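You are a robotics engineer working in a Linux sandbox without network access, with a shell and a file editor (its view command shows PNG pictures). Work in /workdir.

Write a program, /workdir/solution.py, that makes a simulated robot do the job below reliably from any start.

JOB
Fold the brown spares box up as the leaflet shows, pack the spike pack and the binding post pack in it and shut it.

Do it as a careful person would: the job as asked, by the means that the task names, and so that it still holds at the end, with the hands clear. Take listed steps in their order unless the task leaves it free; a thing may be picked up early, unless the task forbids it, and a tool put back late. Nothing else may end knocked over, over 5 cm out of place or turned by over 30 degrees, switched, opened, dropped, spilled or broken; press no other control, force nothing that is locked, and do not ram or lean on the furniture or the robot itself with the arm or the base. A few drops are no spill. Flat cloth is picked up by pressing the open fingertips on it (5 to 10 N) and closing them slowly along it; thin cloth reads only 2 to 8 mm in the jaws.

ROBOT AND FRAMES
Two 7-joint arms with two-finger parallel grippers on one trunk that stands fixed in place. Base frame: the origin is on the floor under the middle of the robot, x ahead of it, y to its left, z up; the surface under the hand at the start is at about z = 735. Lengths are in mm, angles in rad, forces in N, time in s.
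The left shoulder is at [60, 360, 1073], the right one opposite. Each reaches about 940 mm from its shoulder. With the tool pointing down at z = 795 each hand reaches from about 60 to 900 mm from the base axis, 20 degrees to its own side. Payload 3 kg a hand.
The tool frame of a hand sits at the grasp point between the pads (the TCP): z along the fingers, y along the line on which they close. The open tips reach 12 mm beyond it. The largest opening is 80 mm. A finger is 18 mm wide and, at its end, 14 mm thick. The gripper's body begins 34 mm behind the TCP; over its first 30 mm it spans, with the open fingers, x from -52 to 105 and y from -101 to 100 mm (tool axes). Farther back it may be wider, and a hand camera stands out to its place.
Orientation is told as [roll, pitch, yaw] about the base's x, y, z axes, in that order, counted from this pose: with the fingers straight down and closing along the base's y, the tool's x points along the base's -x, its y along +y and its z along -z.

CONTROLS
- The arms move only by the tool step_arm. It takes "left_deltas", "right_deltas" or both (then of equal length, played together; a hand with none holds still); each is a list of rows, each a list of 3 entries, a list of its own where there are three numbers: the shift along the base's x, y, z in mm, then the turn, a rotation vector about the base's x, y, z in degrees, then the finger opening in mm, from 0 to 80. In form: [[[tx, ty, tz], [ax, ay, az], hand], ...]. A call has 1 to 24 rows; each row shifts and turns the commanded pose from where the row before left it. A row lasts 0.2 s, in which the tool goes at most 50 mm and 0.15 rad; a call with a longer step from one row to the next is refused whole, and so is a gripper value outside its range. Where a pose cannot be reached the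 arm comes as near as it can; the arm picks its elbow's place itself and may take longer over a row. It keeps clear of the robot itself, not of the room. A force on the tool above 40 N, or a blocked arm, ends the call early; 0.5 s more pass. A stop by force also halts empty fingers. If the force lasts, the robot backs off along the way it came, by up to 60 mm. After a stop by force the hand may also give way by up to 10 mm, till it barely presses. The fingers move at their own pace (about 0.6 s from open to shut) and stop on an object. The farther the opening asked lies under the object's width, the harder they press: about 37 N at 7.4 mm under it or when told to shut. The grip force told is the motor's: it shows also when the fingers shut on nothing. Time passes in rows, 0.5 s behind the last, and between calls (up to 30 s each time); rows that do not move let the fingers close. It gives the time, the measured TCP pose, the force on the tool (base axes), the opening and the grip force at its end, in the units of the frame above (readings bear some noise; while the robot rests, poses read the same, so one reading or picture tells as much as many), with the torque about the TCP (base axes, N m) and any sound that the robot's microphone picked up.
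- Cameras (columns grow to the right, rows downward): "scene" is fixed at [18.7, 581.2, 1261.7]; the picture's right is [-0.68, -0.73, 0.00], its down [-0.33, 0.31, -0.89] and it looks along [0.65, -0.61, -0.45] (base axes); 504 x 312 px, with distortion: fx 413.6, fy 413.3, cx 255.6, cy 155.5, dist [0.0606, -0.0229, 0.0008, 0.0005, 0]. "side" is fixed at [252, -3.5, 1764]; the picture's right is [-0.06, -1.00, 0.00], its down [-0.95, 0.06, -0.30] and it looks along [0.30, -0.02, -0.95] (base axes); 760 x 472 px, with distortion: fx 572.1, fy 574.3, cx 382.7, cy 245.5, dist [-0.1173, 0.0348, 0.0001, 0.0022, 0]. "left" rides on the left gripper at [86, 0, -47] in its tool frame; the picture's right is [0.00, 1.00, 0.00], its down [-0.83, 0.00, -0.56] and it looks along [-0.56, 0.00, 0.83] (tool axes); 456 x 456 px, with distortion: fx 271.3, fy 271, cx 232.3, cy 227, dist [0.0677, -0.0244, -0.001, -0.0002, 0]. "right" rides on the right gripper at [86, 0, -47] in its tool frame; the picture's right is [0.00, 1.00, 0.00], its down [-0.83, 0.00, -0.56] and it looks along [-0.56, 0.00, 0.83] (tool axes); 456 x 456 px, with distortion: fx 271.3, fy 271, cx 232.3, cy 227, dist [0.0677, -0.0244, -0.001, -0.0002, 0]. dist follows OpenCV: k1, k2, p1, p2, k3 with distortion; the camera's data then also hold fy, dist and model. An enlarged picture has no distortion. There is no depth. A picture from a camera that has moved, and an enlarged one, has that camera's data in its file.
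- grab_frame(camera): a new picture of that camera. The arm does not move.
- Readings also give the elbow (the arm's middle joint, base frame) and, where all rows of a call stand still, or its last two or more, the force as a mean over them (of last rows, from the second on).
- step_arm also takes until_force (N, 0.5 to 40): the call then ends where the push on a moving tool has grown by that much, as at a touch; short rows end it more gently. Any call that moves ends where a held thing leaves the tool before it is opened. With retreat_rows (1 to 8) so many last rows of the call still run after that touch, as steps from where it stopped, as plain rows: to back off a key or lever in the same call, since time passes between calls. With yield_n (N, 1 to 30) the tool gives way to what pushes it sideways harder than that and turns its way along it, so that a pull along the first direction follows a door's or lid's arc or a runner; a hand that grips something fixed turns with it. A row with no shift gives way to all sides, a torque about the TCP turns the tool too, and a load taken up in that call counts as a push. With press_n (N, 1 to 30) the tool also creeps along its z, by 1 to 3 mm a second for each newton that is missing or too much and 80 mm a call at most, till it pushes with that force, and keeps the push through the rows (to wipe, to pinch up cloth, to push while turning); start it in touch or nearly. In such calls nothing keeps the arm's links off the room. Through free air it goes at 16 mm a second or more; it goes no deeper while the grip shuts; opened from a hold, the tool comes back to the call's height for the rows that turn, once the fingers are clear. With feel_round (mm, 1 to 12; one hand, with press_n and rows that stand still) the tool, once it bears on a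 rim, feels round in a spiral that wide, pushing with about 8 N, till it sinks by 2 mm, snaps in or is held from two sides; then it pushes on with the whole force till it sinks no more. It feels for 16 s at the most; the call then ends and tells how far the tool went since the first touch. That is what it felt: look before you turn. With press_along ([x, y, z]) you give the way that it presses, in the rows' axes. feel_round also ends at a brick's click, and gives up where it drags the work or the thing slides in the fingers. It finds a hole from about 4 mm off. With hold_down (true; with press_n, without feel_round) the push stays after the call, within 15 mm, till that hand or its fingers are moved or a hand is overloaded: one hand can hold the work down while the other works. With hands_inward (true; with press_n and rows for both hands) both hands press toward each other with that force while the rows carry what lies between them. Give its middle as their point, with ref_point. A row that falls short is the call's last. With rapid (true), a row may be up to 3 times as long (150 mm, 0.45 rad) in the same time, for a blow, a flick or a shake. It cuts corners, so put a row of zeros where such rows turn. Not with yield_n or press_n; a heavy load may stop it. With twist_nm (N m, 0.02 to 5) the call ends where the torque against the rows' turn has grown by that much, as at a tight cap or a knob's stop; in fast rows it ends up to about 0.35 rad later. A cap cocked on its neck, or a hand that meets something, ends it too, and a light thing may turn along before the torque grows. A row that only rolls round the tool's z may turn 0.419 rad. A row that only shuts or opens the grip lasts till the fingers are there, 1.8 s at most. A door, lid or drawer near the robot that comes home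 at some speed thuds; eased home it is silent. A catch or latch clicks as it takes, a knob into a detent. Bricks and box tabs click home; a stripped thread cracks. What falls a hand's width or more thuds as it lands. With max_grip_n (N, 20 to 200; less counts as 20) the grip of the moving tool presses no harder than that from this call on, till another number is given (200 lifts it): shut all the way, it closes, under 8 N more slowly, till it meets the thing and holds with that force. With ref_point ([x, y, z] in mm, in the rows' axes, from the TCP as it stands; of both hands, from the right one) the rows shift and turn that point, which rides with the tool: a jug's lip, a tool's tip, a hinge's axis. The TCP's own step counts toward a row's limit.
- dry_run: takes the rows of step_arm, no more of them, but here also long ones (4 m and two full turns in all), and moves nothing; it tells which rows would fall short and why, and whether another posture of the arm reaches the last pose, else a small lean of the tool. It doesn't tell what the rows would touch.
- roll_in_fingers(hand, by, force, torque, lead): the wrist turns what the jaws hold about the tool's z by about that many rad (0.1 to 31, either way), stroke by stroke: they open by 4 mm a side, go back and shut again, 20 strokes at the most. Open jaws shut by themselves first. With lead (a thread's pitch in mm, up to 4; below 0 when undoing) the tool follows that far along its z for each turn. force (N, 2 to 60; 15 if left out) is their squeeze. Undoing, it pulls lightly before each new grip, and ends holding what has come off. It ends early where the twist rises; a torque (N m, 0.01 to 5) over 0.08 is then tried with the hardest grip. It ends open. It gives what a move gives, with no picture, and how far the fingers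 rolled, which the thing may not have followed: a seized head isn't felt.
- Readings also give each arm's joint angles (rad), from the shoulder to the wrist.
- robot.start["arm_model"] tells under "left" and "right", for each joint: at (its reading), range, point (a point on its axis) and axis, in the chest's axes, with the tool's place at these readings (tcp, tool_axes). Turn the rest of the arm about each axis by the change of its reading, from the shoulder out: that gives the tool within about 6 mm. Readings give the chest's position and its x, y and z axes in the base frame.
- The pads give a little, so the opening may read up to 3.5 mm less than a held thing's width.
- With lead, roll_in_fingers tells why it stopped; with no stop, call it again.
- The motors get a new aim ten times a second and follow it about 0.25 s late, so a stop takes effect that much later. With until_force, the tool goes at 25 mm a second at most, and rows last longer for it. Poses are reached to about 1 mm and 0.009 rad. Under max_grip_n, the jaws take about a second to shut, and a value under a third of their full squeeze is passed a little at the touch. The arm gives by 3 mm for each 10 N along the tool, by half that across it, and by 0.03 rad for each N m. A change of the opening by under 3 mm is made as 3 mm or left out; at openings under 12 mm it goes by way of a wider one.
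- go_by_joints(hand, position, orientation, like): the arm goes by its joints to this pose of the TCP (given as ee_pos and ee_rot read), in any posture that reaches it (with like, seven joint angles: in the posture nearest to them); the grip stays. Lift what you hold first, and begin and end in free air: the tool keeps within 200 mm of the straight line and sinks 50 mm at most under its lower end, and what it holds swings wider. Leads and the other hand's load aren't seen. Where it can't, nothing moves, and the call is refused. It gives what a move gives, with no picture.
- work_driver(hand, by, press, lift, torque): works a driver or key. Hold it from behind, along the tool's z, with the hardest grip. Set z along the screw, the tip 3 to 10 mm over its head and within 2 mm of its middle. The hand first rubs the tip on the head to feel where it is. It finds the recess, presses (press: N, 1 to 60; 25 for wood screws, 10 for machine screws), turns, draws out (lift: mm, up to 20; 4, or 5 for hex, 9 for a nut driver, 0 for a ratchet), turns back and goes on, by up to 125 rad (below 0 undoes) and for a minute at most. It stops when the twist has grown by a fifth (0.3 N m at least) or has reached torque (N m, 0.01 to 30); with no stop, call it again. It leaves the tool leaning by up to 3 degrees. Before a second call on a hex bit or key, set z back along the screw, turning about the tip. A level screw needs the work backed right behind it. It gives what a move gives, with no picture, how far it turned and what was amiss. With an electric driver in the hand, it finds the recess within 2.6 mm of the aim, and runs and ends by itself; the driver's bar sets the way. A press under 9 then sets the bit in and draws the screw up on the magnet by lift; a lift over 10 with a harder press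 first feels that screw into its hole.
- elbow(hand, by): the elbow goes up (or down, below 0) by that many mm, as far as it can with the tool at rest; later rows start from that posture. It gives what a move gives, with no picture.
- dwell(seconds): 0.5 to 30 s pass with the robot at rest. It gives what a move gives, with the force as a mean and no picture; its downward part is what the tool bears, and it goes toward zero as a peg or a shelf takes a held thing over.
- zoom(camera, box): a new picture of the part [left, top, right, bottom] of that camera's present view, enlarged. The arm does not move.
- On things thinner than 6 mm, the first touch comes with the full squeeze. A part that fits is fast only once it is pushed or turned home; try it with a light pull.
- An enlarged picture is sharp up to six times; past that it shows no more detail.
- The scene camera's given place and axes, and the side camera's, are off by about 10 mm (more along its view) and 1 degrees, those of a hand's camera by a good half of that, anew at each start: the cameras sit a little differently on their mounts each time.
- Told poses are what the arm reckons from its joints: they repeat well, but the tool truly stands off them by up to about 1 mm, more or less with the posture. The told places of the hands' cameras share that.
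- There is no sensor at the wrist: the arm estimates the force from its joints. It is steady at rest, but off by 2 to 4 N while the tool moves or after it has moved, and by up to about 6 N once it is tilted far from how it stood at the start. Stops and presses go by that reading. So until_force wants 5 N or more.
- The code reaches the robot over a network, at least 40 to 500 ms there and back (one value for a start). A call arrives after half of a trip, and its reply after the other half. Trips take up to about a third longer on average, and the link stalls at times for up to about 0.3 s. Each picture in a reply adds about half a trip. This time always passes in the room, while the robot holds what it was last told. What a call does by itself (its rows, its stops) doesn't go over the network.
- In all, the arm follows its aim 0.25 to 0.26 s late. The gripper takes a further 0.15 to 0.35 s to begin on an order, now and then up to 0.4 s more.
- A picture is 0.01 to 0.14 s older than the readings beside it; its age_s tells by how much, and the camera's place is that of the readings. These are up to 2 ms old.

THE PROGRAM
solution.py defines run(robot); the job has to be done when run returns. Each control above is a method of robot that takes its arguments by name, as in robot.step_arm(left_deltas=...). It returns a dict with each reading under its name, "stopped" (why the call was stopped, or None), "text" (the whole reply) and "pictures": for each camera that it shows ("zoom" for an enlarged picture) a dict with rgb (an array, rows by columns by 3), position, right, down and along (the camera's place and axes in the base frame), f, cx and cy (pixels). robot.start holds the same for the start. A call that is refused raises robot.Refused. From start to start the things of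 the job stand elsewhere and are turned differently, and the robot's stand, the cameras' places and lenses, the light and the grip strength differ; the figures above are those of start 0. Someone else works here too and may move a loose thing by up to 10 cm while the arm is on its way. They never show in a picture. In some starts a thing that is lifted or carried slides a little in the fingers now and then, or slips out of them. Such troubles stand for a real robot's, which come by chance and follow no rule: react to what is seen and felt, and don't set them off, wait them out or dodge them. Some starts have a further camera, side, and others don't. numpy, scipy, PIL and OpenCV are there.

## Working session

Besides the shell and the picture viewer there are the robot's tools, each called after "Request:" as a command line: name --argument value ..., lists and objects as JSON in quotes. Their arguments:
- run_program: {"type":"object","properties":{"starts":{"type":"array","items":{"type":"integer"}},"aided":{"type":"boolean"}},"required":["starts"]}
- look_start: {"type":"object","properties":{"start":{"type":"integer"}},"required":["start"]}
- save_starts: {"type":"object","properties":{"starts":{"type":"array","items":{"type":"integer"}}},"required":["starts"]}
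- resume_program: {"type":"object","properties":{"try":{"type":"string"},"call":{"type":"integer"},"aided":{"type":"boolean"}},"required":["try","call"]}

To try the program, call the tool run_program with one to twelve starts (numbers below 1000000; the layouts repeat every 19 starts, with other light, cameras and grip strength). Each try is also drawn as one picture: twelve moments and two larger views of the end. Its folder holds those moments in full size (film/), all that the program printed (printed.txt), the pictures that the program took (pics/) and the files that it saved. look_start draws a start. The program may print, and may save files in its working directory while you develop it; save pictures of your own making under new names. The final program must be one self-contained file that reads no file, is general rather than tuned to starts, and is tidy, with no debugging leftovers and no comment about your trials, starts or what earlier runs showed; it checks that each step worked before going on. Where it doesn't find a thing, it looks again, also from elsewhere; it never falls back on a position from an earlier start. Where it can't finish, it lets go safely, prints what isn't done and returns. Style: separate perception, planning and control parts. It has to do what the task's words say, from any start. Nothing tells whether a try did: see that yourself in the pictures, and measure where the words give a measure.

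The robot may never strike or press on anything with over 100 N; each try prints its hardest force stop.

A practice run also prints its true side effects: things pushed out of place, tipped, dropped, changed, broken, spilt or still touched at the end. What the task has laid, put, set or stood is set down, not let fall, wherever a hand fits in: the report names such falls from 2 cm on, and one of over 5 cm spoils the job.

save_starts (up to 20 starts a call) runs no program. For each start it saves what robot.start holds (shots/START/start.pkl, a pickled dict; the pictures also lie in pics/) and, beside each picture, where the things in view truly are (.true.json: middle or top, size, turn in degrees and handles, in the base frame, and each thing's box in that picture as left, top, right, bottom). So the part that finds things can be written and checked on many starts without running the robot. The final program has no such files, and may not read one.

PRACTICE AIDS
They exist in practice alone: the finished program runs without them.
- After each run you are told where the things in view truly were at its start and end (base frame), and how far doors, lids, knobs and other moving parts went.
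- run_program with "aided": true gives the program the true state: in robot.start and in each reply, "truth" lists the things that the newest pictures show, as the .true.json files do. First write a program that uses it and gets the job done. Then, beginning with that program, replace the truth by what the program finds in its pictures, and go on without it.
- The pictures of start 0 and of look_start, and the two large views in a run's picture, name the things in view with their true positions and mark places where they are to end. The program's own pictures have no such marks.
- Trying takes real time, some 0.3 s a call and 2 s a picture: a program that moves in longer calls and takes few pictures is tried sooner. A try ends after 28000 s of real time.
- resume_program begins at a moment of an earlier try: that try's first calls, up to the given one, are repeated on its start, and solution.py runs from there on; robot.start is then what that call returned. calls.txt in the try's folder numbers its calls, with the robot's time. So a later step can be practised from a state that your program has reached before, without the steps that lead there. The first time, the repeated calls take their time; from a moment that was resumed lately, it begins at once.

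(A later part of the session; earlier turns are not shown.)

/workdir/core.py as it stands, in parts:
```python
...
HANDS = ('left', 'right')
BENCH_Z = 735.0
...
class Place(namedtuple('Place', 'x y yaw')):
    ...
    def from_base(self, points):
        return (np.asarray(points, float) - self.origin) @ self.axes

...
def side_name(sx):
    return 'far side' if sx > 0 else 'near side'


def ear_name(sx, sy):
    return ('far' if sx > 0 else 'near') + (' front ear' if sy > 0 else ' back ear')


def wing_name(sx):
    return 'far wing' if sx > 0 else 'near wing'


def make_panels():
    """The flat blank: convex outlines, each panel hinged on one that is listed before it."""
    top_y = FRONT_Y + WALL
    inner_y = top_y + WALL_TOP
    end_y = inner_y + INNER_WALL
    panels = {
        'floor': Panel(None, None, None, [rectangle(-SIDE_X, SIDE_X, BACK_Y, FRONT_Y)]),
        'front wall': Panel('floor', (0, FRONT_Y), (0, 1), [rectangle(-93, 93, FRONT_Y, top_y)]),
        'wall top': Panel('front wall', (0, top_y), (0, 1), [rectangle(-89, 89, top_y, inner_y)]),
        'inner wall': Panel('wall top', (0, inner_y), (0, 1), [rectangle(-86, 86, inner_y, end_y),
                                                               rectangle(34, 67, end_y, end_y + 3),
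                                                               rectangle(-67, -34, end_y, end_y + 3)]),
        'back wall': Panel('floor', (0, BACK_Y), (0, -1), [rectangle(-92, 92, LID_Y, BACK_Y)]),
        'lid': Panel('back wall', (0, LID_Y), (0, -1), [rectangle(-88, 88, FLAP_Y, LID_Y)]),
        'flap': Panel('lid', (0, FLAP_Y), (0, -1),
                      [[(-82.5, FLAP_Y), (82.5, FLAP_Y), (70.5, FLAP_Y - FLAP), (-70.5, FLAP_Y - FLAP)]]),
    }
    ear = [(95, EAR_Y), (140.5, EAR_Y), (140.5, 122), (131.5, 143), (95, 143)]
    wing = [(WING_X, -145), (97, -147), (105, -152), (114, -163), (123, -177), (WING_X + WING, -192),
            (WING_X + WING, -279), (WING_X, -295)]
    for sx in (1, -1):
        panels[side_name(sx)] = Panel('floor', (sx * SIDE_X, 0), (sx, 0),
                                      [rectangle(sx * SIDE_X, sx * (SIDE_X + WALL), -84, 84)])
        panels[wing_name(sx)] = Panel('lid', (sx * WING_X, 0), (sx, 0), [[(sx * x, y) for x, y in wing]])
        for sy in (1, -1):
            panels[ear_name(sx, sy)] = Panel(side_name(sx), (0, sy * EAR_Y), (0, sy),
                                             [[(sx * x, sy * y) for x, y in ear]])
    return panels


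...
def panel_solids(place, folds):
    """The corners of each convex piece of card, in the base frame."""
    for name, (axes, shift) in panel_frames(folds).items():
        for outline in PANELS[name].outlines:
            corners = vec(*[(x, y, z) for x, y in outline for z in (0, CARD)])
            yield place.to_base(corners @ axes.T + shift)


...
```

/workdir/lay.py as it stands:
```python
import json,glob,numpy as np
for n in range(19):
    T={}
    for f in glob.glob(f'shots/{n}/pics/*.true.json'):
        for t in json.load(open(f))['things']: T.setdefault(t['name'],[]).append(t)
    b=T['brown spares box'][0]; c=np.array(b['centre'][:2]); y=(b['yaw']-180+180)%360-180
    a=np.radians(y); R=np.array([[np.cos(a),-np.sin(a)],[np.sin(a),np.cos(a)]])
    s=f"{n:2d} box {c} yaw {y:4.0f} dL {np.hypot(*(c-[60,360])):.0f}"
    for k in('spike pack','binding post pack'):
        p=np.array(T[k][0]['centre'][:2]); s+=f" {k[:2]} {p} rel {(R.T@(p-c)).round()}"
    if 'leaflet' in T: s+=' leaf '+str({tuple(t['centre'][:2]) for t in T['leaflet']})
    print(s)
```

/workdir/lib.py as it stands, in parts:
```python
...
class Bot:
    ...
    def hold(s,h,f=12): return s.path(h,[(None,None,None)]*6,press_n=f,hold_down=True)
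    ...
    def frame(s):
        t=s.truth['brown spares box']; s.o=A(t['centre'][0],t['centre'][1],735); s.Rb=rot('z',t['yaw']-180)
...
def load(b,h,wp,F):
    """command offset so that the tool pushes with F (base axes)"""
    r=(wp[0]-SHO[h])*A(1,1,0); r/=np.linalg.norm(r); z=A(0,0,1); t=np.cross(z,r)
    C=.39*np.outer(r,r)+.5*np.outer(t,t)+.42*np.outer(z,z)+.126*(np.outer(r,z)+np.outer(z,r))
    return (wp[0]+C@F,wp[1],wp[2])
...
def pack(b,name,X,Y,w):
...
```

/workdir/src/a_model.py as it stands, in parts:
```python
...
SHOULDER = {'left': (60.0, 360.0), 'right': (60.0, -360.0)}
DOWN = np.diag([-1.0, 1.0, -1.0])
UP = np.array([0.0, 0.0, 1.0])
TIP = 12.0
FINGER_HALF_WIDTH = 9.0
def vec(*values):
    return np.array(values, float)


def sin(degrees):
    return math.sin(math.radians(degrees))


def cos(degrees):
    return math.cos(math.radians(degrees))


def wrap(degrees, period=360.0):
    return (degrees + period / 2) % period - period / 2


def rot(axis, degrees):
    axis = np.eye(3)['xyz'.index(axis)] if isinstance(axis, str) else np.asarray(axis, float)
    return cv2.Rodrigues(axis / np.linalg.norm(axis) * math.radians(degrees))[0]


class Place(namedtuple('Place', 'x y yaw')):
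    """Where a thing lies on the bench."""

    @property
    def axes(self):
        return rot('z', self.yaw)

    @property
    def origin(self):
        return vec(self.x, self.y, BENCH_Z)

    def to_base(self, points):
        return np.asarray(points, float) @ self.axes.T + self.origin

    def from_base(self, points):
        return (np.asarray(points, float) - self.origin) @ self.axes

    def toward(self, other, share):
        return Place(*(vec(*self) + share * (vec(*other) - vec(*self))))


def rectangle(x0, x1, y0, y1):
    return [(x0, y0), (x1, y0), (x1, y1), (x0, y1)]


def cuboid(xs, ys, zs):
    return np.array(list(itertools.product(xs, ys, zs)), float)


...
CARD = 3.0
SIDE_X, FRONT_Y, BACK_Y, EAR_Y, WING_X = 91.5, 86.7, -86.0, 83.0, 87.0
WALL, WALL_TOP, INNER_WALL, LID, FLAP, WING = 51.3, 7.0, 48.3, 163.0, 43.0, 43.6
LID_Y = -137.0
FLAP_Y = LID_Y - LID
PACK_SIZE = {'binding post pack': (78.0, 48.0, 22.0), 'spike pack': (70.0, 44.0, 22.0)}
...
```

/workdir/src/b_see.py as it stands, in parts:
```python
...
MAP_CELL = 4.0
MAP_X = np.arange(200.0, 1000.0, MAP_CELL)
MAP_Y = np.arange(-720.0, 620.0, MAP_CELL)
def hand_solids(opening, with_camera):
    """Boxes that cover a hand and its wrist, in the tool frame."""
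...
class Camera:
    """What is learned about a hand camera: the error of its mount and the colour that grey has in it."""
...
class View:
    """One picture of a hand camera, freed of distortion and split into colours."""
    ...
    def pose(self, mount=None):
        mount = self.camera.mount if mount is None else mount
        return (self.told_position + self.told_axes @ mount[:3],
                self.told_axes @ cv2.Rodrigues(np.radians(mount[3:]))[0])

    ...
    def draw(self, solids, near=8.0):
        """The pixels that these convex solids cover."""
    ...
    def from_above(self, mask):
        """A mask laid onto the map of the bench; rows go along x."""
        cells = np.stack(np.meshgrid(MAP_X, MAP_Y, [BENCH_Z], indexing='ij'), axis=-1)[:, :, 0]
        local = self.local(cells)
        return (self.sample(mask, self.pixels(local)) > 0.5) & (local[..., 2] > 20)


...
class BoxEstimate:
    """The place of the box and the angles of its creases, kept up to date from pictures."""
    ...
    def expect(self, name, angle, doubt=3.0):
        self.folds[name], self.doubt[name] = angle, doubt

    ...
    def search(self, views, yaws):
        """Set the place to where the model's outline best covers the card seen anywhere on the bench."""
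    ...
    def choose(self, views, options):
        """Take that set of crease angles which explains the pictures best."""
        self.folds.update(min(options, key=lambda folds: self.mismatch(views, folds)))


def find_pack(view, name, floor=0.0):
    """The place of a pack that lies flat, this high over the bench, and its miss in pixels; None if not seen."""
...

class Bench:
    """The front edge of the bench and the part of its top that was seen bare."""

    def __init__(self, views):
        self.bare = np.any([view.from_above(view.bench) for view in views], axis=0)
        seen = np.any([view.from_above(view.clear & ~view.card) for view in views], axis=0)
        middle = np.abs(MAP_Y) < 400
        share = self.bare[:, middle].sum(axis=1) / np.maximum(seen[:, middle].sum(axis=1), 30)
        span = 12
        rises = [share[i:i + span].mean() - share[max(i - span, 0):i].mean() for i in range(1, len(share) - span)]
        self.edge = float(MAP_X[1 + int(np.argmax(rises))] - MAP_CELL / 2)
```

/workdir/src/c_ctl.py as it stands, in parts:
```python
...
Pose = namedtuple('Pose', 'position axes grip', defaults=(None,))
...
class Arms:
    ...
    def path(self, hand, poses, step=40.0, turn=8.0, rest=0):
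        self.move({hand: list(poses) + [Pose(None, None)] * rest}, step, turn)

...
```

```bash
cd /workdir && python3 - <<'EOF'
s=open('src/a_model.py').read()
s=s.replace('''class Place(namedtuple('Place', 'x y yaw')):''','''Pose = namedtuple('Pose', 'position axes grip', defaults=(None, None, None))


class Place(namedtuple('Place', 'x y yaw')):''')
s=s.replace('''    def toward(self, other, share):''','''    def carry(self, pose):
        """A tool pose that is given in this frame, in the base frame."""
        return Pose(None if pose.position is None else self.to_base(pose.position),
                    None if pose.axes is None else self.axes @ pose.axes, pose.grip)

    def toward(self, other, share):''')
s=s.replace('''def rectangle(x0''','''BASE = Place(0.0, 0.0, 0.0)


def rectangle(x0''')
open('src/a_model.py','w').write(s)
EOF
cat > src/c_plan.py <<'EOF'
# ======================================================================== planning

Stroke = namedtuple('Stroke', 'poses step turn push rest wait guard in_air',
                    defaults=(40.0, 8.0, None, 0, 0.0, None, False))
Stroke.__doc__ = """Poses walked in one go, at most step mm and turn degrees a row.

push: the force that the tool is to put on the work; rest: still rows behind them; wait: seconds behind them;
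guard: the force that ends the stroke; in_air: it ends clear of everything."""

REACH = 765.0
FINGER = 15.0
CREEP_TIME = 8.0


def flight(*poses, step=40.0):
    return Stroke(poses, step, in_air=True)


def gripping(opening, rest=0, wait=0.0):
    return Stroke([Pose(grip=opening)], rest=rest, wait=wait)


def tool(point, axes, grip=None, at=(0, 0, TIP)):
    """The pose that puts this point of the tool, by default the middle between its tips, on that point."""
    return Pose(vec(*point) - axes @ vec(*at), axes, grip)


def outward(hand, lean=0.0):
    """Fingers down and closing along X; the camera, and the lean, are away from the other hand."""
    sign = -1 if hand == 'left' else 1
    return rot('x', sign * lean) @ rot('z', sign * 90) @ DOWN


def ray(angle):
    """The direction, as (inward, up), of a panel that is folded by this angle."""
    return vec(-cos(angle), sin(angle))


def outer_face(*links):
    """The spot on the outside of a chain of panels; each link is (length, fold)."""
    spot, angle = vec(0, CARD / 2), 0.0
    for length, fold in links:
        angle += fold
        spot = spot + length * ray(angle)
    return spot + CARD / 2 * ray(angle - 90)


def stretch(hand, point):
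    return math.dist(SHOULDER[hand], point[:2])


class Crease(namedtuple('Crease', 'hinge inward length axes')):
    """A crease on the bench and a hand that closes across it. Spots are (inward of the hinge, up)."""

    def outer_pad(self, spot, opening, tilt=0.0):
        inward = vec(*self.inward, 0)
        turn = rot(np.cross(UP, inward), tilt)
        middle = vec(*self.hinge, spot[1]) + inward * spot[0] + turn @ inward * opening / 2
        return tool(middle, turn @ self.axes, opening)

    def inner_pad(self, spot, opening):
        return self.outer_pad((spot[0] - opening, spot[1]), opening)

    def hover(self, height=70.0):
        return self.outer_pad((-self.length - 7, height), self.length + 14)


def side_crease(sx):
    return Crease((sx * SIDE_X, 20), (-sx, 0), WALL, outward('right'))


def wing_crease(sx):
    return Crease((sx * WING_X, -243), (-sx, 0), WING, outward('right', 4))


FLAP_CREASE = Crease((0, FLAP_Y), (0, 1), FLAP, DOWN)
INNER_WALL_CREASE = Crease((0, 141.5), (0, -1), 51.8, DOWN)

Hold = namedtuple('Hold', 'hand spot lean opening force')
INNER_WALL_HOLD = Hold('left', (0, 163), 5, 70, 21.0)
EARS_HOLD = Hold('right', (0, -125), 8, 80, 18.0)
WINGS_HOLD = Hold('left', (0, -134), 4, 80, 23.0)
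LOOKOUT = {'left': tool((0, 140, 170), outward('left'), 80), 'right': tool((0, -225, 190), outward('right'), 80)}
SURVEY_POINTS = (((420, 190, 270), (420, -220, 270)), ((560, 120, 270), (560, -300, 270)),
                 ((330, 100, 300), (330, -320, 300)))
CALIBRATION_POSES = ((tool((-90, 150, 130), DOWN), tool((-60, -200, 150), DOWN)),
                     (tool((-40, 120, 250), outward('left')), tool((0, -150, 120), outward('right'))),
                     (tool((-40, 130, 130), outward('left')), LOOKOUT['right']))


def hold_pose(hold, height):
    """The open fingertips this high over the card."""
    return tool((*hold.spot, CARD + FINGER_HALF_WIDTH * sin(hold.lean) + height), outward(hold.hand, hold.lean),
                hold.opening)


def slide_poses(height):
    return {'left': tool((-35, 160, height), outward('left'), 40), 'right': tool((0, -120, height), outward('right'), 40)}


def work_place(place, edge, reaches):
    """The nearest square place at which the hands reach these points, clear of the bench's edge or well over it."""
    x = edge + 170 if edge + 170 <= 620 else edge + 113
    rows = np.arange(-400.0, 200.0, 2.0)
    excess = [max(REACH, *[stretch(hand, (x + dx, y + dy)) for hand, dx, dy in reaches]) for y in rows]
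    return Place(x, float(rows[np.argmin(10 * vec(*excess) + np.abs(rows - place.y))]), 0.0)


TRAY_REACHES = (('right', 113, 20), ('left', 110, 116), ('left', 24, 12))
LID_REACHES = (('left', 0, -134), ('right', 112, -243))


def plan_first_bend(crease, behind, angles):
    """Lift a flat panel's edge: one pad on the edge, the other finger pressing behind the crease, and tilt."""
    length, opening = crease.length, crease.length + behind
    crease = crease._replace(hinge=vec(*crease.hinge) + crease.inward)
    press = vec(0, 0, -26)
    lever = press + 9 * vec(*crease.inward, 0)

    def beside(gap, height):
        return crease.outer_pad((-length - gap, height), opening, -2)

    def pinch(angle, squeeze=7):
        inward, up = outer_face((length, angle))
        rise, run = up - CARD, behind + FINGER - inward
        span = math.hypot(rise, run) - FINGER
        tilt = math.degrees(math.atan2(rise, run if rise > 0 else opening))
        return crease.outer_pad((inward, up + 0.9), span, tilt)._replace(grip=span - squeeze)

    eased = pinch(0.42 * angles[-1])
    return [flight(beside(6, 45), beside(6, 8), step=25),
            Stroke([beside(6, 0.5), beside(0, 0.5)], 3),
            Stroke([pinch(0, 0)], 3, push=press),
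            Stroke([pinch(0)], push=lever, rest=3),
            Stroke([pinch(angle) for angle in angles], 3, 2, push=lever),
            Stroke([eased], 4, 4),
            Stroke([Pose(eased.position + 2 * UP, None, opening + 14)], rest=2)]


def plan_fold(crease, now, top, opening):
    """Sweep a bent panel over with the outer pad and keep it there, as the card springs back a good third."""
    length = crease.length

    def spot(angle):
        if angle <= 90:
            return outer_face((length - 3.5 * math.sqrt(abs(cos(angle))), angle)) - (0, 7)
        return outer_face((length - 7 - 5 * min(1.0, (angle - 90) / 60), angle))

    def pad(place, tilt=0.0):
        return crease.outer_pad(place, opening, tilt)

    first = max(14.0, now - 12)
    outside = (min(spot(first)[0], outer_face((length, now))[0]) - 8, spot(first)[1] - (2 if first < 20 else 0))
    rising = [pad(spot(angle), -3) for angle in np.linspace(first, 82, 8)] if first < 82 else []
    return [flight(pad((outside[0], length + 18), -3), pad((outside[0], outside[1] + 16), -3), step=20),
            Stroke([pad(outside, -3)] + rising, 4),
            Stroke([pad(spot(angle)) for angle in np.linspace(90, min(top, 140), 6)], 5),
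            Stroke([pad(spot(angle)) for angle in np.linspace(min(top, 140), top, 4)], 2, wait=CREEP_TIME),
            flight(*[pad(spot(angle)) for angle in np.arange(top, 89, -12)], pad((-22, length - 9)),
                   pad((-42, length - 12)), pad((-42, length + 28)), step=9)]


def ear_pose(hand, sx, sy, inward, beyond, opening=48, height=17):
    return tool((sx * (SIDE_X - inward), sy * (84 + beyond), height), outward(hand), opening)


def plan_ear(hand, sx, sy):
    """Turn an ear in with the outer pad, then pinch it against its side with the other one."""
    def at(*spots):
        return [ear_pose(hand, sx, sy, *spot) for spot in spots]

    return [flight(*at((-18, 32, 64, 80), (-18, 32, 64)), step=25),
            Stroke(at((4, 40), (42, 40), (58, 24), (62, 6)), 7),
            Stroke(at((58, 66), (-6, 66)), 15),
            Stroke(at((-6, 40), (-2, 14), (9, -2), (10, -24)), 7),
            gripping(27, wait=CREEP_TIME),
            gripping(48, rest=2),
            flight(*at((10, -10), (10, 22), (10, 22, 48, 80)), step=12)]


def side_grip_pose(x, height, grip=None):
    return tool((x, -42, height), outward('right', 15), grip)


def plan_side_grip():
    """The right hand takes the near side and bears down on it."""
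    return [flight(side_grip_pose(-95, 85, 44), side_grip_pose(-95, 40), step=25),
            Stroke([side_grip_pose(-SIDE_X, 28)], 8), gripping(16, rest=3), gripping(0, rest=5),
            Stroke([side_grip_pose(-SIDE_X, 23)], 3, rest=2)]


def front_crease(x):
    return Crease((x, FRONT_Y), (0, -1), WALL, DOWN)


def on_inner_wall(wall, top, inner, radius):
    return outer_face((WALL, wall), (WALL_TOP, top), (radius, inner))


def plan_front_wall():
    """Ramp the front wall up by the inner wall's end, and bend the inner wall inward."""
    def pad(wall, bend, radius, tilt=0.0, x=24, short=0.0):
        spot = on_inner_wall(wall, bend / 2, bend / 2, radius) - short * ray(90 - tilt)
        return front_crease(x).outer_pad(spot, 70, -tilt)

    def low(inward, height):
        return front_crease(0).outer_pad((inward, height), 70, -3)

    under_end = [pad(wall, bend, INNER_WALL, tilt, 0, 9) for wall, bend, tilt in
                 ((2, 20, 6), (7, 28, 15), (13, 34, 24), (20, 38, 25))]
    on_face = [pad(*args) for args in ((30, 42, 39, 25, 0), (40, 44, 38, 20, 8), (52, 46, 37, 10, 16), (62, 48, 36),
                                       (72, 48, 36), (85, 48, 36))]
    return [flight(low(-114, 20), step=25),
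            Stroke([low(-114, 1.5), low(-104, 1.5)], 5),
            Stroke(under_end + on_face, 5),
            Stroke([pad(90, bend, 36) for bend in (55, 70, 85)], 5, wait=6),
            Stroke([pad(wall, bend, 36) for wall, bend in ((80, 70), (60, 55), (40, 35))], 12),
            flight(front_crease(24).inner_pad((-75, 125), 50), step=25)]


def plan_roll_over():
    """Roll the inner wall over with the inner finger while the outer one backs the front wall."""
    crease = front_crease(24)

    def closing(spot, slack):
        return Stroke([crease.inner_pad(spot, spot[0] + slack)], 4, rest=2)

    by_heel = [crease.inner_pad(on_inner_wall(*args) - (FINGER, 0), 50) for args in
               ((45, 38, 7, 36), (55, 44, 8, 36), (70, 53, 9, 36), (85, 64, 11, 37), (90, 72, 13, 37))]
    return [flight(crease.inner_pad((-75, 125), 50), crease.inner_pad((-75, 72), 50), step=25),
            Stroke(by_heel + [crease.inner_pad(on_inner_wall(90, 83, 15, 23), 50)], 5),
            *[closing(on_inner_wall(90, *args), 1.5) for args in ((93.5, 16.5, 25), (100, 25, 28))],
            *[closing(on_inner_wall(90, 98, *args), 2.5) for args in ((26, 33), (35, 39), (46, 42), (55, 42))],
            *[Stroke([crease.outer_pad((-1.5, 14.5), opening)], 4, rest=3) for opening in (22, 17, 12)],
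            gripping(0, rest=4)]


def wall_pinch(height, opening=10.0, tilt=1.0):
    return front_crease(24).outer_pad((-1.5, height), opening, tilt)._replace(grip=0)


def plan_tab_slide():
    """Rock the pinch outward, which lifts the tabs off the floor and lets the walls close, and back."""
    return [Stroke([wall_pinch(14.5, opening, tilt)], 4, 2, rest=3)
            for opening, tilt in ((18, -3), (14, -6), (10, -4), (10, 0), (10, 3))]


def on_lid(wall, lid, radius=LID):
    """A point in the middle of the lid's outside."""
    inward, up = outer_face((BACK_Y - LID_Y, wall), (radius, lid))
    return vec(0, BACK_Y + inward, up)


def wall_top_pose(height, lean):
    return tool((0, 88, height), outward('left', lean), 40, at=(FINGER_HALF_WIDTH, 0, TIP))


def plan_wall_top_hold(lean):
    return [flight(wall_top_pose(110, lean), wall_top_pose(62, lean), step=25), Stroke([wall_top_pose(50, lean)], 3)]


def plan_lid_lift(flap):
    """Take the standing flap, and lift lid and back wall by it far enough for a finger to get under the lid."""
    def at(wall, lid, fold, grip=None):
        point = on_lid(wall, lid) - vec(0, *CARD / 2 * ray(wall + lid - 90)) + vec(0, *18 * ray(wall + lid + fold))
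        return tool(point, rot('x', 90 - wall - lid - fold) @ DOWN, grip)

    leaning = rot('x', 15) @ DOWN
    return [flight(tool((0, -330, 110), leaning, 50), tool((0, -318, 45), leaning), step=25),
            Stroke([at(0, 0, flap)], 8), gripping(0, rest=2),
            Stroke([at(*args) for args in ((3, 8, 72), (10, 14, 68), (20, 18, 63), (30, 20, 58), (40, 21, 54),
                                           (50, 22, 52))], 10, wait=5),
            Stroke([at(40, 18, 54), at(28, 10, 54)], 10), gripping(40, rest=2),
            flight(Pose(at(28, 10, 54).position + 60 * UP))]


def lid_push(point, lean, overlap=0.0):
    return tool(point, outward('right', lean), 40, at=(-FINGER_HALF_WIDTH, 0, TIP - overlap))


def plan_lid_raise():
    """Push the lid from behind till the back wall stands."""
    by_end = [lid_push(on_lid(wall, lid, 162), 22, 14) for wall, lid in ((15, 13), (22, 15), (32, 18), (45, 22))]
    by_face = [lid_push(on_lid(*args), 15) for args in ((55, 25, 148), (68, 28, 140), (80, 30, 125), (90, 35, 110))]
    return [flight(lid_push((0, -335, 170), 22, 14), lid_push((0, -315, 85), 22, 14), step=25),
            Stroke(by_end + by_face, 10)]


def plan_lid_lowering():
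    """Bring the lid down till its wings are in, and turn the hand to lie along it."""
    def square_on(angle, radius, yaw, grip=72):
        return tool(on_lid(89, angle - 89, radius), rot('x', 180 - angle) @ rot('z', yaw) @ DOWN, grip)

    return [Stroke([lid_push(on_lid(90, lid, 105), 15) for lid in (45, 52, 58)], 8),
            Stroke([square_on(152, 100, 90, 40), square_on(158, 100, 90, 40)], 6),
            Stroke([square_on(158, 70 + yaw / 3, yaw) for yaw in range(75, -1, -15)], 8),
            Stroke([square_on(158, 24, 0)], 8, in_air=True)]


def straddle(tilt, y=-89.5, height=44.0):
    """One finger backs the back wall; the other, on the lid, sets how far it is down."""
    return tool((0, y, height), rot('x', tilt) @ DOWN, 72, at=(0, -36, TIP))


def flap_push(y, height, lean):
    return tool((0, y, height), outward('left', lean), 40, at=(-FINGER_HALF_WIDTH, 0, TIP))


def plan_tucking():
    """The left hand sweeps the flap's tip behind the front wall, the right one lets the lid down."""
    sweep = [flap_push(*args) for args in ((100, 66, 0), (92, 64, 3), (84, 62, 8), (78, 61, 12), (73, 61, 12))]
    return [('right', [Stroke([straddle(29, -95, 43), straddle(29)], 3, 3)]),
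            ('left', [flight(flap_push(118, 110, 0), flap_push(112, 68, 0), step=25), Stroke(sweep, 3)]),
            ('right', [Stroke([straddle(tilt)], turn=2) for tilt in (25, 21, 17)]),
            ('left', [Stroke([flap_push(90, 64, 12)], 6)]),
            ('right', [Stroke([straddle(tilt)], turn=2) for tilt in (13, 9, 6)]),
            ('left', [flight(flap_push(130, 130, 12), step=30)]),
            ('right', [flight(straddle(6, -96, 52), step=4), flight(straddle(6, -96, 150))])]


PACK_SPOT = {'binding post pack': Place(31.0, 20.0, -90.0), 'spike pack': Place(-31.0, -35.0, -90.0)}


def reaching_axes(place):
    """The left hand across a pack at this place, leaning toward its shoulder where that is far."""
    yaw = wrap(place.yaw + 45, 180) - 45
    away = vec(*place[:2]) - SHOULDER['left']
    lean = float(np.clip((np.linalg.norm(away) - REACH) / 4.5, 0, 22))
    return yaw, rot((away[1], -away[0], 0), lean) @ rot('z', yaw) @ DOWN


def pack_corners(name, place):
    length, width, _ = PACK_SIZE[name]
    return place.to_base(cuboid((-length / 2, 0, length / 2), (-width / 2, width / 2), (0,)))
EOF
cat > v/keep.py <<'EOF'
import sys; sys.path.insert(0,'/workdir')
exec(open('/workdir/src/a_model.py').read()+open('/workdir/src/b_see.py').read()+open('/workdir/src/c_plan.py').read())
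def pts(w):
    P=[]
    g=lambda a,b,n=7: np.linspace(a,b,n)
    P.append(cuboid(g(-20,31),g(-101,101,21),(-34,)))
    P.append(cuboid(g(69,105),g(-22,22),(-34,-66)))
    P.append(cuboid(g(-52,-25),g(-20,20),(-43,)))
    for s in(1,-1):
        for z,t in((12,15),(-6,15),(-14,20),(-22,26),(-34,26)): P.append(cuboid((-9,9),(s*w/2,s*(w/2+t)),(z,)))
    return np.vstack(P)
def low(strokes,tag):
    last=Pose(None,None,50); out=[]
    for st in strokes:
        for p in st.poses:
            last=Pose(*[o if n is None else n for o,n in zip(last,p)])
            out.append(pts(last.grip)@last.axes.T+last.position)
    q=np.vstack(out)
    for lim in(24,30):
        r=q[q[:,2]<lim]
        print(tag,lim,(r.min(0).round(),r.max(0).round()) if len(r) else None)
low(plan_first_bend(side_crease(1),11,(10,20,31,42))+plan_fold(side_crease(1),15,168,80),'side')
low(plan_ear('left',1,1),'ear')
low(plan_first_bend(INNER_WALL_CREASE,14,(12,24,36)),'iw start')
low(plan_front_wall(),'front')
low(plan_roll_over(),'roll')
low(plan_wall_top_hold(30),'top')
for a in ((56,33),(47,39)):
    g,r=a;print(vec(6.95+r*sin(g)+1.5*cos(g),52-r*cos(g)+1.5*sin(g)),on_inner_wall(90,98,82-g,r))
for e,y in ((520,-162),(470,-136),(420,-200),(320,-276),(520,-8)):
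    a=work_place(Place(0,y,0),e,TRAY_REACHES); print(e,y,a,work_place(a,e,LID_REACHES))
EOF
python3 v/keep.py; python3 lay.py 2>/dev/null | head -30
```

```text
side 24 (array([-42., -11.,  -0.]), array([165.,  40.,  24.]))
side 30 (array([-42., -11.,  -0.]), array([171.,  40.,  30.]))
ear 24 (array([-10.,  51.,  17.]), array([156., 159.,  17.]))
ear 30 (array([-10.,  51.,  17.]), array([156., 159.,  17.]))
iw start 24 (array([ -9., 102.,  -0.]), array([  9., 214.,  24.]))
iw start 30 (array([-31.,  44.,  -0.]), array([ 20., 219.,  30.]))
front 24 (array([ -9., 105.,   1.]), array([  9., 217.,  24.]))
front 30 (array([ -9., 105.,   1.]), array([  9., 222.,  29.]))
roll 24 (array([15., 39., 14.]), array([ 33., 104.,  19.]))
roll 30 (array([15., 35., 14.]), array([ 33., 104.,  26.]))
top 24 None
top 30 None
[35.14702925 34.79019054] [35.12890573 34.61597884]
[36.4957919  26.49909451] [36.47766838 26.3248828 ]
520 -162 Place(x=633, y=-100.0, yaw=0.0) Place(x=633, y=-12.0, yaw=0.0)
470 -136 Place(x=583, y=-136.0, yaw=0.0) Place(x=583, y=-64.0, yaw=0.0)
420 -200 Place(x=590, y=-174.0, yaw=0.0) Place(x=590, y=-56.0, yaw=0.0)
320 -276 Place(x=490, y=-266.0, yaw=0.0) Place(x=490, y=-138.0, yaw=0.0)
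520 -8 Place(x=633, y=-42.0, yaw=0.0) Place(x=633, y=-12.0, yaw=0.0)
 0 box [650. -81.] yaw   -3 dL 737 sp [758. 241.] rel [ 91. 327.] bi [526. 225.] rel [-140.  299.]
 1 box [ 686. -162.] yaw  -17 dL 815 sp [844. 124.] rel [ 67. 320.] bi [633. 112.] rel [-131.  247.]
 2 box [517.  -8.] yaw  -40 dL 587 sp [630. 215.] rel [-57. 243.] bi [467. 288.] rel [-229.  195.]
 3 box [ 588. -169.] yaw    2 dL 747 sp [704.  99.] rel [125. 264.] bi [493. 144.] rel [-84. 316.]
 4 box [ 514. -276.] yaw  -29 dL 781 sp [533. 135.] rel [-183.  369.] bi [560.  37.] rel [-112.  296.]
 5 box [ 476. -204.] yaw   10 dL 701 sp [511.  76.] rel [ 83. 270.] bi [389.  77.] rel [-37. 292.]
 6 box [ 590. -136.] yaw   -1 dL 726 sp [610. 122.] rel [ 15. 258.] bi [762. 206.] rel [166. 345.]
 7 box [ 565. -260.] yaw  -24 dL 800 sp [511. 108.] rel [-199.  314.] bi [592.   2.] rel [-82. 250.]
 8 box [570. -54.] yaw   11 dL 657 sp [701. 182.] rel [174. 207.] bi [613. 308.] rel [111. 347.]
 9 box [ 495. -193.] yaw   11 dL 704 sp [636.  62.] rel [187. 223.] bi [552. 175.] rel [126. 350.]
10 box [ 515. -132.] yaw   12 dL 670 sp [601.  86.] rel [129. 195.] bi [544. 173.] rel [ 92. 292.]
11 box [ 625. -142.] yaw  -15 dL 756 sp [806.  79.] rel [118. 260.] bi [793. 228.] rel [ 67. 401.]
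12 box [ 679. -163.] yaw  -23 dL 810 sp [742. 172.] rel [-73. 333.] bi [599. 105.] rel [-178.  215.]
13 box [591. -16.] yaw    4 dL 651 sp [731. 188.] rel [154. 194.] bi [606. 299.] rel [ 37. 313.]
14 box [ 582. -217.] yaw    5 dL 778 sp [630.  85.] rel [ 74. 297.] bi [519. 104.] rel [-35. 325.]
15 box [ 550. -196.] yaw   -5 dL 741 sp [649.  53.] rel [ 77. 257.] bi [498. 145.] rel [-82. 335.] leaf {(811.0, 0.0), (818.0, -463.0)}
16 box [ 587. -109.] yaw    3 dL 705 sp [449. 266.] rel [-118.  382.] bi [653. 179.] rel [ 81. 284.]
17 box [ 498. -147.] yaw   -5 dL 670 sp [663. 117.] rel [141. 277.] bi [524. 103.] rel [  4. 251.] leaf {(868.0, -452.0)}
18 box [ 682. -202.] yaw    4 dL 838 sp [712. 129.] rel [ 53. 328.] bi [576.  70.] rel [-87. 279.]
```

```bash
cd /workdir && mv src/c_ctl.py src/d_ctl.py && python3 - <<'EOF'
s=open('src/c_plan.py').read()
i=s.index('def reaching_axes')
s=s[:i]+'''def pack_pose(place, height, grip=None, lean=None):
    """The left hand across a pack at this place. It leans toward its shoulder where the pack is far from it."""
    away = vec(*place[:2]) - SHOULDER['left']
    if lean is None:
        lean = pack_lean(place)
    return tool(place.origin + height * UP, lean @ rot('z', place.yaw) @ DOWN, grip)


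def pack_lean(place):
    away = vec(*place[:2]) - SHOULDER['left']
    return rot((away[1], -away[0], 0), float(np.clip((np.linalg.norm(away) - REACH) / 4.5, 0, 22)))


def facing_robot(place):
    """Of the two ways to name a pack's turn, the one with which the camera is toward the robot or the left."""
    return place._replace(yaw=wrap(place.yaw + 30, 180) - 30)


def gap_to(area, points):
    """How far these points stay outside a rectangle (half width, from, to); below 0 inside."""
    half, low, high = area
    return np.maximum(np.abs(points[..., 0]) - half, np.maximum(low - points[..., 1], points[..., 1] - high)).min(axis=-1)


BLANK_AREAS = ((155, -355, 155), (105, -355, 208))
FOLDING_AREAS = ((178, -380, 172), (105, -380, 232))
TRAY_AREA = (130, -380, 128)


def room_needed(now, tray_place, lid_place):
    """The areas, each with its frame, that the card and the fingers will pass over."""
    shares = np.linspace(0, 1, 6)
    return ([(now.toward(tray_place, share), area) for share in shares for area in BLANK_AREAS]
            + [(tray_place, area) for area in FOLDING_AREAS]
            + [(tray_place.toward(lid_place, share), TRAY_AREA) for share in shares])


def pack_rim(name, place):
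    length, width, _ = PACK_SIZE[name]
    return place.to_base(cuboid(np.linspace(-length / 2, length / 2, 4), (-width / 2, 0, width / 2), (0,)))


def room_left(rims, needed):
    return np.min([gap_to(area, frame.from_base(rims)) for frame, area in needed], axis=0)


def parking_place(name, place, needed, bench, others, farthest):
    """The nearest place for a pack that is out of the way, within reach, and with room for the hand round it."""
    places = [Place(x, y, yaw) for x in np.arange(bench.edge + 60, farthest, 12.0)
              for y in np.arange(-100.0, 460.0, 12.0) for yaw in (0.0, -90.0)]
    centres = vec(*[p[:2] for p in places])
    margins = [room_left(np.array([pack_rim(name, p) for p in places]), needed) - 18,
               REACH - 15 - np.linalg.norm(centres - SHOULDER['left'], axis=1),
               bench.room(centres) - 125,
               *[np.linalg.norm(centres - other[:2], axis=1) - 115 for other in others]]
    cost = np.linalg.norm(centres - place[:2], axis=1) - 20 * np.minimum(margins, 0).sum(axis=0)
    return places[int(np.argmin(cost))]
'''
s=s.replace("""    away = vec(*place[:2]) - SHOULDER['left']
    if lean is None:
        lean = pack_lean(place)
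    return tool(place.origin + height * UP, lean @""","""    lean = pack_lean(place) if lean is None else lean
    return tool((place.x, place.y, height), lean @""")
open('src/c_plan.py','w').write(s)

s=open('src/b_see.py').read()
i=s.index('class Bench:')
s=s[:i]+'''class Bench:
    """The front edge of the bench, and the things on it that are neither the box nor a pack."""

    def __init__(self, views, box_solids):
        bare = np.any([view.from_above(view.bench) for view in views], axis=0)
        seen = np.any([view.from_above(view.clear & ~view.card) for view in views], axis=0)
        middle = np.abs(MAP_Y) < 400
        share = bare[:, middle].sum(axis=1) / np.maximum(seen[:, middle].sum(axis=1), 30)
        span = 12
        rises = [share[i:i + span].mean() - share[max(i - span, 0):i].mean() for i in range(1, len(share) - span)]
        self.edge = float(MAP_X[1 + int(np.argmax(rises))] - MAP_CELL / 2)
        covered = np.zeros_like(bare)
        for view in views:
            known = view.draw(box_solids) | np.any(list(view.pack.values()), axis=0)
            known = cv2.dilate(known.astype(np.uint8), np.ones((21, 21), np.uint8)) > 0
            covered |= view.from_above(view.clear & ~view.bench & ~known)
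        things = covered & ~bare & (MAP_X > self.edge + 20)[:, None]
        things = cv2.morphologyEx(things.astype(np.uint8), cv2.MORPH_OPEN, np.ones((4, 4), np.uint8))
        self.distance = cv2.distanceTransform(1 - things, cv2.DIST_L2, 5) * MAP_CELL

    def room(self, points):
        """How far each of these points is from the nearest thing."""
        cells = np.round((points - (MAP_X[0], MAP_Y[0])) / MAP_CELL).astype(int)
        return self.distance[tuple(np.clip(cells, 0, np.array(self.distance.shape) - 1).T)]
'''
open('src/b_see.py','w').write(s)
EOF
cat > src/d_ctl.py <<'EOF'
# ======================================================================== control

GRIP_LIMIT = 21.0
GIVE = 0.40


class Trouble(Exception):
    """A move was stopped, or a step did not give what it should."""


class Arms:
    """Plays strokes as rows and keeps track of what the arms were told."""

    def __init__(self, robot):
        self.robot = robot
        self.reading = robot.start
        self.aim = {hand: Pose(grip=float(np.clip(round(self.opening(hand)), 0, 80))) for hand in HANDS}
        self.clicks = 0
        self.anchor(*HANDS)

    def pose(self, hand):
        axes = Rotation.from_euler('xyz', self.reading[hand + '_ee_rot']).as_matrix() @ DOWN
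        return Pose(vec(*self.reading[hand + '_ee_pos']), axes)

    def force(self, hand):
        return vec(*self.reading[hand + '_force'])

    def opening(self, hand):
        return self.reading[hand + '_opening']

    def anchor(self, *hands):
        """Count further moves from the measured pose: right in free air, and after a stop."""
        for hand in hands:
            self.aim[hand] = self.pose(hand)._replace(grip=self.aim[hand].grip)

    def note(self, reading):
        self.reading = reading
        self.clicks += ' '.join(re.findall(r'heard:.*', reading['text'])).count('click')

    def wait(self, seconds):
        self.note(self.robot.dwell(seconds=seconds))

    def stages(self, paths, step, turn):
        """Cut the hands' paths, which are walked side by side, into poses one row apart."""
        last = {hand: self.aim[hand] for hand in paths}
        stages = []
        for poses in zip(*paths.values()):
            legs = {}
            for hand, pose in zip(paths, poses):
                start = last[hand]
                last[hand] = Pose(*(old if new is None else new for old, new in zip(start, pose)))
                legs[hand] = (start, last[hand].position - start.position,
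                              Rotation.from_matrix(last[hand].axes @ start.axes.T).as_rotvec())
            count = max(max(math.ceil(np.linalg.norm(shift) / step), math.ceil(math.degrees(np.linalg.norm(spin)) / turn))
                        for _, shift, spin in legs.values())
            for share in np.linspace(0, 1, max(count, 1) + 1)[1:]:
                stages.append({hand: Pose(start.position + share * shift, cv2.Rodrigues(share * spin)[0] @ start.axes,
                                          last[hand].grip) for hand, (start, shift, spin) in legs.items()})
        return stages

    def play(self, stages, guard):
        arguments = {'until_force': guard} if guard else {}
        for stage in stages:
            for hand, pose in stage.items():
                spin = Rotation.from_matrix(pose.axes @ self.aim[hand].axes.T).as_rotvec(degrees=True)
                arguments.setdefault(hand + '_deltas', []).append(
                    [(pose.position - self.aim[hand].position).tolist(), spin.tolist(), float(np.clip(pose.grip, 0, 80))])
                self.aim[hand] = pose
        self.note(self.robot.step_arm(max_grip_n=GRIP_LIMIT, **arguments))
        return self.reading['stopped']

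    def move(self, paths, step=40.0, turn=8.0, guard=None):
        """Walk paths in the base frame. Card that slips off a finger stops a call; the move then goes on."""
        stages = self.stages(paths, step, turn)
        for _ in range(6):
            stopped = None
            while stages and not (stopped := self.play(stages[:24], guard)):
                stages = stages[24:]
            if not stopped:
                return
            idle = {hand: self.aim[hand] for hand in HANDS if hand not in paths}
            self.anchor(*HANDS)
            if 'left the tool' not in stopped:
                raise Trouble(stopped)
            row = re.search(r'stopped in row (\d+)', self.reading['text'])
            stages = [{**idle, **stage} for stage in stages[min(int(row.group(1)) if row else 1, len(stages)) - 1:]]
            stages[:1] = self.stages({hand: [pose] for hand, pose in stages[0].items()}, step, turn)
        raise Trouble('the move was stopped again and again')

    @staticmethod
    def give(hand, pose, force):
        """How far the arm gives under this force: the aim has to lie that much deeper."""
        out = vec(*(pose.position[:2] - SHOULDER[hand]), 0)
        out /= np.linalg.norm(out)
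        frame = np.column_stack([out, np.cross(UP, out), UP])
        return frame @ vec((0.39, 0, 0.126), (0, 0.5, 0), (0.126, 0, 0.42)) @ frame.T @ force

    def follow(self, hand, place, strokes):
        """Play strokes that are planned in the frame of this place."""
        for stroke in strokes:
            poses = [place.carry(pose) for pose in stroke.poses]
            if stroke.push is not None:
                poses = [pose._replace(position=pose.position + self.give(hand, pose, place.axes @ stroke.push))
                         for pose in poses]
            self.move({hand: poses + [Pose()] * stroke.rest}, stroke.step, stroke.turn, stroke.guard)
            if stroke.wait:
                self.wait(stroke.wait)
            if stroke.in_air:
                self.anchor(hand)

    def fly(self, place, poses):
        """Both hands, or one, through free air."""
        self.move({hand: [place.carry(pose)] for hand, pose in poses.items()})
        self.anchor(*poses)

    def shift(self, hand, offset, step=3.0):
        self.move({hand: [Pose(self.aim[hand].position + offset), Pose(), Pose()]}, step)

    def rise(self, hand, height):
        """Straight up, till the fingertips are at least this high over the bench."""
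        position = self.aim[hand].position
        if position[2] < BENCH_Z + TIP + height:
            self.move({hand: [Pose(vec(*position[:2], BENCH_Z + TIP + height))]}, 25)
            self.anchor(hand)

    def bear_down(self, hand, place, pose, force):
        """From just above, press on what lies at this pose, and trim the push by feel."""
        unloaded = self.force(hand)[2]
        self.follow(hand, place, [Stroke([pose], 3, push=-force * UP, rest=2)])
        for _ in range(2):
            missing = force - (self.force(hand)[2] - unloaded)
            if abs(missing) < 2.5:
                return
            self.shift(hand, -UP * np.clip(GIVE * missing, -4, 4))
        if self.force(hand)[2] - unloaded < force / 2:
            raise Trouble('the hand found nothing to press on')

    def solids(self, seen_from):
        for hand in HANDS:
            pose = self.pose(hand)
            for solid in hand_solids(self.opening(hand), hand != seen_from):
                yield solid @ pose.axes.T + pose.position

    def picture(self, hand):
        return self.robot.grab_frame(camera=hand)['pictures'][hand]


EOF
cat > src/e_job.py <<'EOF'
# ======================================================================== the job

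GOOD_FIT = 0.5
TRIES = 4


def angles(name, low, high, step=4.0):
    return [{name: angle} for angle in np.arange(low, high + 0.1, step)]


class Job:
    """The steps of the job. Each looks before it acts, checks what came of it and tries again if need be."""

    def __init__(self, robot):
        self.arms = Arms(robot)
        self.cameras = {hand: Camera() for hand in HANDS}
        self.box = BoxEstimate()
        self.bench = None
        self.packs = {}
        self.holding = {}

    def steps(self):
        return [('find the blank', self.survey),
                ('lay the blank square', self.lay_out),
                ('fold the sides up', self.fold_sides),
                ('fold the ears in', self.fold_ears),
                ('roll the front wall over and lock its tabs', self.lock_front),
                ('crease the flap', self.crease_flap),
                ('crease the wings', self.crease_wings),
                ('raise the back wall', self.raise_back),
                ('pack the two packs', self.pack_all),
                ('shut the lid', self.shut)]

    # ---------------------------------------------------------------- looking and holding

    def view(self, hand):
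        return View(self.cameras[hand], self.arms.picture(hand), list(self.arms.solids(hand)))

    def do(self, hand, strokes):
        self.arms.follow(hand, self.box.place, strokes)

    def look(self, hands, *choices):
        """Update the box from the cameras of these hands, as they stand; each choice lists angles to pick from."""
        views = [self.view(hand) for hand in hands]
        for options in choices:
            self.box.choose(views, options)
        place, folds = self.box.place, dict(self.box.folds)
        if self.box.fit(views) >= GOOD_FIT:
            return views
        self.box.place, self.box.folds = place, dict(folds)
        self.box.search(views, place.yaw + np.arange(-40, 41, 4))
        if self.box.fit(views, (24, 14, 7, 4, 3)) >= GOOD_FIT:
            return views
        self.box.place, self.box.folds = place, folds
        raise Trouble('the box is not where and how it was expected')

    def overlook(self, *choices):
        """Look from above with each hand that is free."""
        free = [hand for hand in HANDS if hand not in self.holding]
        for hand in free:
            self.arms.rise(hand, 110)
        self.arms.fly(self.box.place, {hand: LOOKOUT[hand] for hand in free})
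        return self.look(free, *choices)

    def approach(self, hand, pose):
        """Hover at a pose in the box's frame and look again, till the box is found where it was expected."""
        for _ in range(TRIES):
            place = self.box.place
            self.do(hand, [flight(pose)])
            self.look([hand])
            if math.dist(place[:2], self.box.place[:2]) < 12 and abs(place.yaw - self.box.place.yaw) < 5:
                return
        raise Trouble('the box does not stay in its place')

    def hold(self, hold):
        if self.holding.get(hold.hand) == hold:
            return
        self.let_go(hold.hand)
        self.arms.rise(hold.hand, 90)
        self.approach(hold.hand, hold_pose(hold, 100))
        self.do(hold.hand, [flight(hold_pose(hold, 8), step=25)])
        self.holding[hold.hand] = hold
        self.arms.bear_down(hold.hand, self.box.place, hold_pose(hold, 0), hold.force)

    def let_go(self, *hands):
        for hand in hands:
            if self.holding.pop(hand, None) is not None or self.arms.aim[hand].grip < 30:
                self.arms.follow(hand, BASE, [gripping(max(self.arms.aim[hand].grip, self.arms.opening(hand) + 24), 4)])
                self.arms.rise(hand, 90)

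    def back_off(self):
        self.let_go(*HANDS)
        for hand in HANDS:
            self.arms.rise(hand, 110)

    def repeat(self, what, is_done, action, check):
        """Act and check till it is done. After trouble both hands let go, and the check says how things stand."""
        for _ in range(TRIES):
            if is_done():
                return
            try:
                action()
                check()
            except Trouble as trouble:
                print(f'{what}: {trouble}')
                self.back_off()
                check()
        if not is_done():
            raise Trouble(f'{what}: no success in {TRIES} tries')

    # ---------------------------------------------------------------- finding and laying out

    def survey(self):
        for points in SURVEY_POINTS:
            self.arms.fly(BASE, {hand: tool(point, DOWN, 80) for hand, point in zip(HANDS, points)})
            wide = [self.view(hand) for hand in HANDS]
            self.box.search(wide, range(-90, 91, 4))
            if self.box.fit(wide) < 0.3:
                continue
            close = []
            for poses in CALIBRATION_POSES:
                self.arms.fly(self.box.place, dict(zip(HANDS, poses)))
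                close += [self.view(hand) for hand in HANDS]
            if self.box.fit(wide + close, cameras=list(self.cameras.values())) > 0.72:
                self.bench = Bench(wide + close, list(panel_solids(self.box.place, self.box.folds)))
                self.note_packs(wide + close)
                return
        raise Trouble('the blank was not found')

    def tray_place(self):
        return work_place(self.box.place, self.bench.edge, TRAY_REACHES)

    def lid_place(self):
        return work_place(self.tray_place(), self.bench.edge, LID_REACHES)

    def lies_at(self, goal, slack=6.0):
        place = self.box.place
        return abs(place.x - goal.x) < slack and abs(place.y - goal.y) < 2 * slack and abs(place.yaw) < slack / 2

    def lay_out(self):
        for _ in range(2 * TRIES):
            try:
                goal = self.tray_place()
                needed = room_needed(self.box.place, goal, self.lid_place())
                in_the_way = [name for name in PACK_SIZE if self.is_in_the_way(name, needed)]
                if in_the_way:
                    self.park(max(in_the_way, key=lambda name: self.packs[name].y), needed)
                elif self.lies_at(goal):
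                    return
                else:
                    self.slide(goal)
            except Trouble as trouble:
                print(f'laying out: {trouble}')
                self.back_off()
            self.note_packs(self.overlook())
        if not self.lies_at(self.tray_place(), 14):
            raise Trouble('the blank could not be brought within reach')

    def slide(self, goal):
        """Drag the blank under the fingertips of both hands; it lags behind them by about a quarter."""
        self.arms.fly(self.box.place, slide_poses(110))
        before = self.box.place
        self.look(HANDS)
        place = self.box.place
        if math.dist(before[:2], place[:2]) > 12:
            return
        self.arms.fly(place, slide_poses(30))
        self.arms.fly(place, slide_poses(10))
        self.arms.move({hand: [place.carry(pose)] for hand, pose in slide_poses(-1).items()}, 3)
        places = [place.toward(goal, share) for share in np.linspace(0, 1.25, 7)[1:]]
        self.arms.move({hand: [p.carry(pose) for p in places] for hand, pose in slide_poses(-1).items()}, 2.2, 2)
        self.box.place = goal
        self.arms.fly(places[-1], slide_poses(60))

    # ---------------------------------------------------------------- the packs

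    def is_in_box(self, place):
        return gap_to((SIDE_X, BACK_Y, FRONT_Y), self.box.place.from_base(place.origin)[None]) < 0

    def see_pack(self, view, name):
        found = find_pack(view, name)
        if found and self.is_in_box(found[0]):
            found = find_pack(view, name, CARD)
        if found and found[1] < 3.5 + 900 / np.linalg.norm(view.pose()[0] - found[0].origin) ** 1.2 \
                and found[0].x > self.bench.edge and stretch('left', found[0]) < REACH + 130:
            return found
        return None

    def note_packs(self, views):
        for name in PACK_SIZE:
            found = [item for view in views if (item := self.see_pack(view, name))]
            if found:
                self.packs[name] = facing_robot(min(found, key=lambda item: item[1])[0])

    def search_pack(self, name):
        self.packs.pop(name, None)
        self.arms.rise('left', 200)
        for x, y in ((420, 190), (560, 260), (560, 60), (330, 280), (330, 40), (680, 200)):
            self.arms.fly(BASE, {'left': tool((x, y, 260), DOWN, 80)})
            self.note_packs([self.view('left')])
            if name in self.packs:
                return
        raise Trouble(f'the {name} was not found')

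    def is_in_the_way(self, name, needed):
        if name not in self.packs:
            self.search_pack(name)
        place = self.packs[name]
        return room_left(pack_rim(name, place), needed) < 0 or stretch('left', place) > REACH

    def park(self, name, needed):
        others = [place for other, place in self.packs.items() if other != name]
        spot = parking_place(name, self.packs[name], needed, self.bench, others, self.tray_place().x + 130)
        lean = self.pick(name)
        self.put(name, spot, lean, 0.0, 45.0)

    def pick(self, name):
        """Take a pack across its width; tell the hand's lean in the pack's frame."""
        width = PACK_SIZE[name][1]
        self.arms.rise('left', 100)
        heights = [110, 50]
        for _ in range(2 * TRIES):
            if name not in self.packs:
                self.search_pack(name)
            place = self.packs[name]
            low = 70 if self.is_in_box(place) else 50
            self.arms.fly(BASE, {'left': pack_pose(place, max(heights[0], low), width + 26)})
            found = self.see_pack(self.view('left'), name)
            if found is None:
                del self.packs[name]
            else:
                self.packs[name] = found[0]._replace(yaw=place.yaw + wrap(found[0].yaw - place.yaw, 180))
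            if found is None or math.dist(found[0][:2], place[:2]) > 12:
                heights = [110, 50]
                self.arms.rise('left', 100)
            elif not (heights := heights[1:]):
                break
        else:
            raise Trouble(f'the {name} was not seen from close by')
        place = self.packs[name]
        floor = CARD if self.is_in_box(place) else 0.0
        self.arms.follow('left', BASE, [flight(pack_pose(place, 34), step=15),
                                        Stroke([pack_pose(place, floor + 10)], 5, guard=14), gripping(0, rest=5)])
        self.check_grasp(name)
        return place.axes.T @ pack_lean(place) @ place.axes

    def check_grasp(self, name):
        if abs(self.arms.opening('left') - PACK_SIZE[name][1]) > 7:
            raise Trouble(f'the {name} is not in the fingers')

    def put(self, name, spot, lean, floor, height):
        """Carry the held pack at this height and set it down."""
        def at(level, grip=None):
            return pack_pose(spot, level, grip, spot.axes @ lean @ spot.axes.T)

        self.arms.rise('left', height)
        self.check_grasp(name)
        self.arms.follow('left', BASE, [flight(at(height), step=25)])
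        self.check_grasp(name)
        self.packs[name] = spot
        self.arms.follow('left', BASE, [flight(at(floor + 24), step=15), Stroke([at(floor + 9.5)], 4),
                                        gripping(PACK_SIZE[name][1] + 9, rest=3), flight(at(110), step=25)])

    def is_packed(self, name):
        if name not in self.packs:
            return False
        return np.all(np.abs(self.box.place.from_base(pack_rim(name, self.packs[name]))[:, :2] - (0, -6)) < (80, 74))

    def pack_all(self):
        for name, spot in PACK_SPOT.items():
            def stow():
                lean = self.pick(name)
                place = self.box.place
                self.put(name, Place(*place.to_base(vec(spot.x, spot.y, 0))[:2], place.yaw + spot.yaw), lean, CARD, 85.0)

            def check():
                self.packs.pop(name, None)
                self.do('left', [flight(tool((0, 40, 150), outward('left'), 80))])
                self.note_packs(self.look(['left']))

            self.repeat(f'packing the {name}', lambda: self.is_packed(name), stow, check)

    # ---------------------------------------------------------------- the tray

    def bend_and_fold(self, name, crease, behind, first_angles, top, opening):
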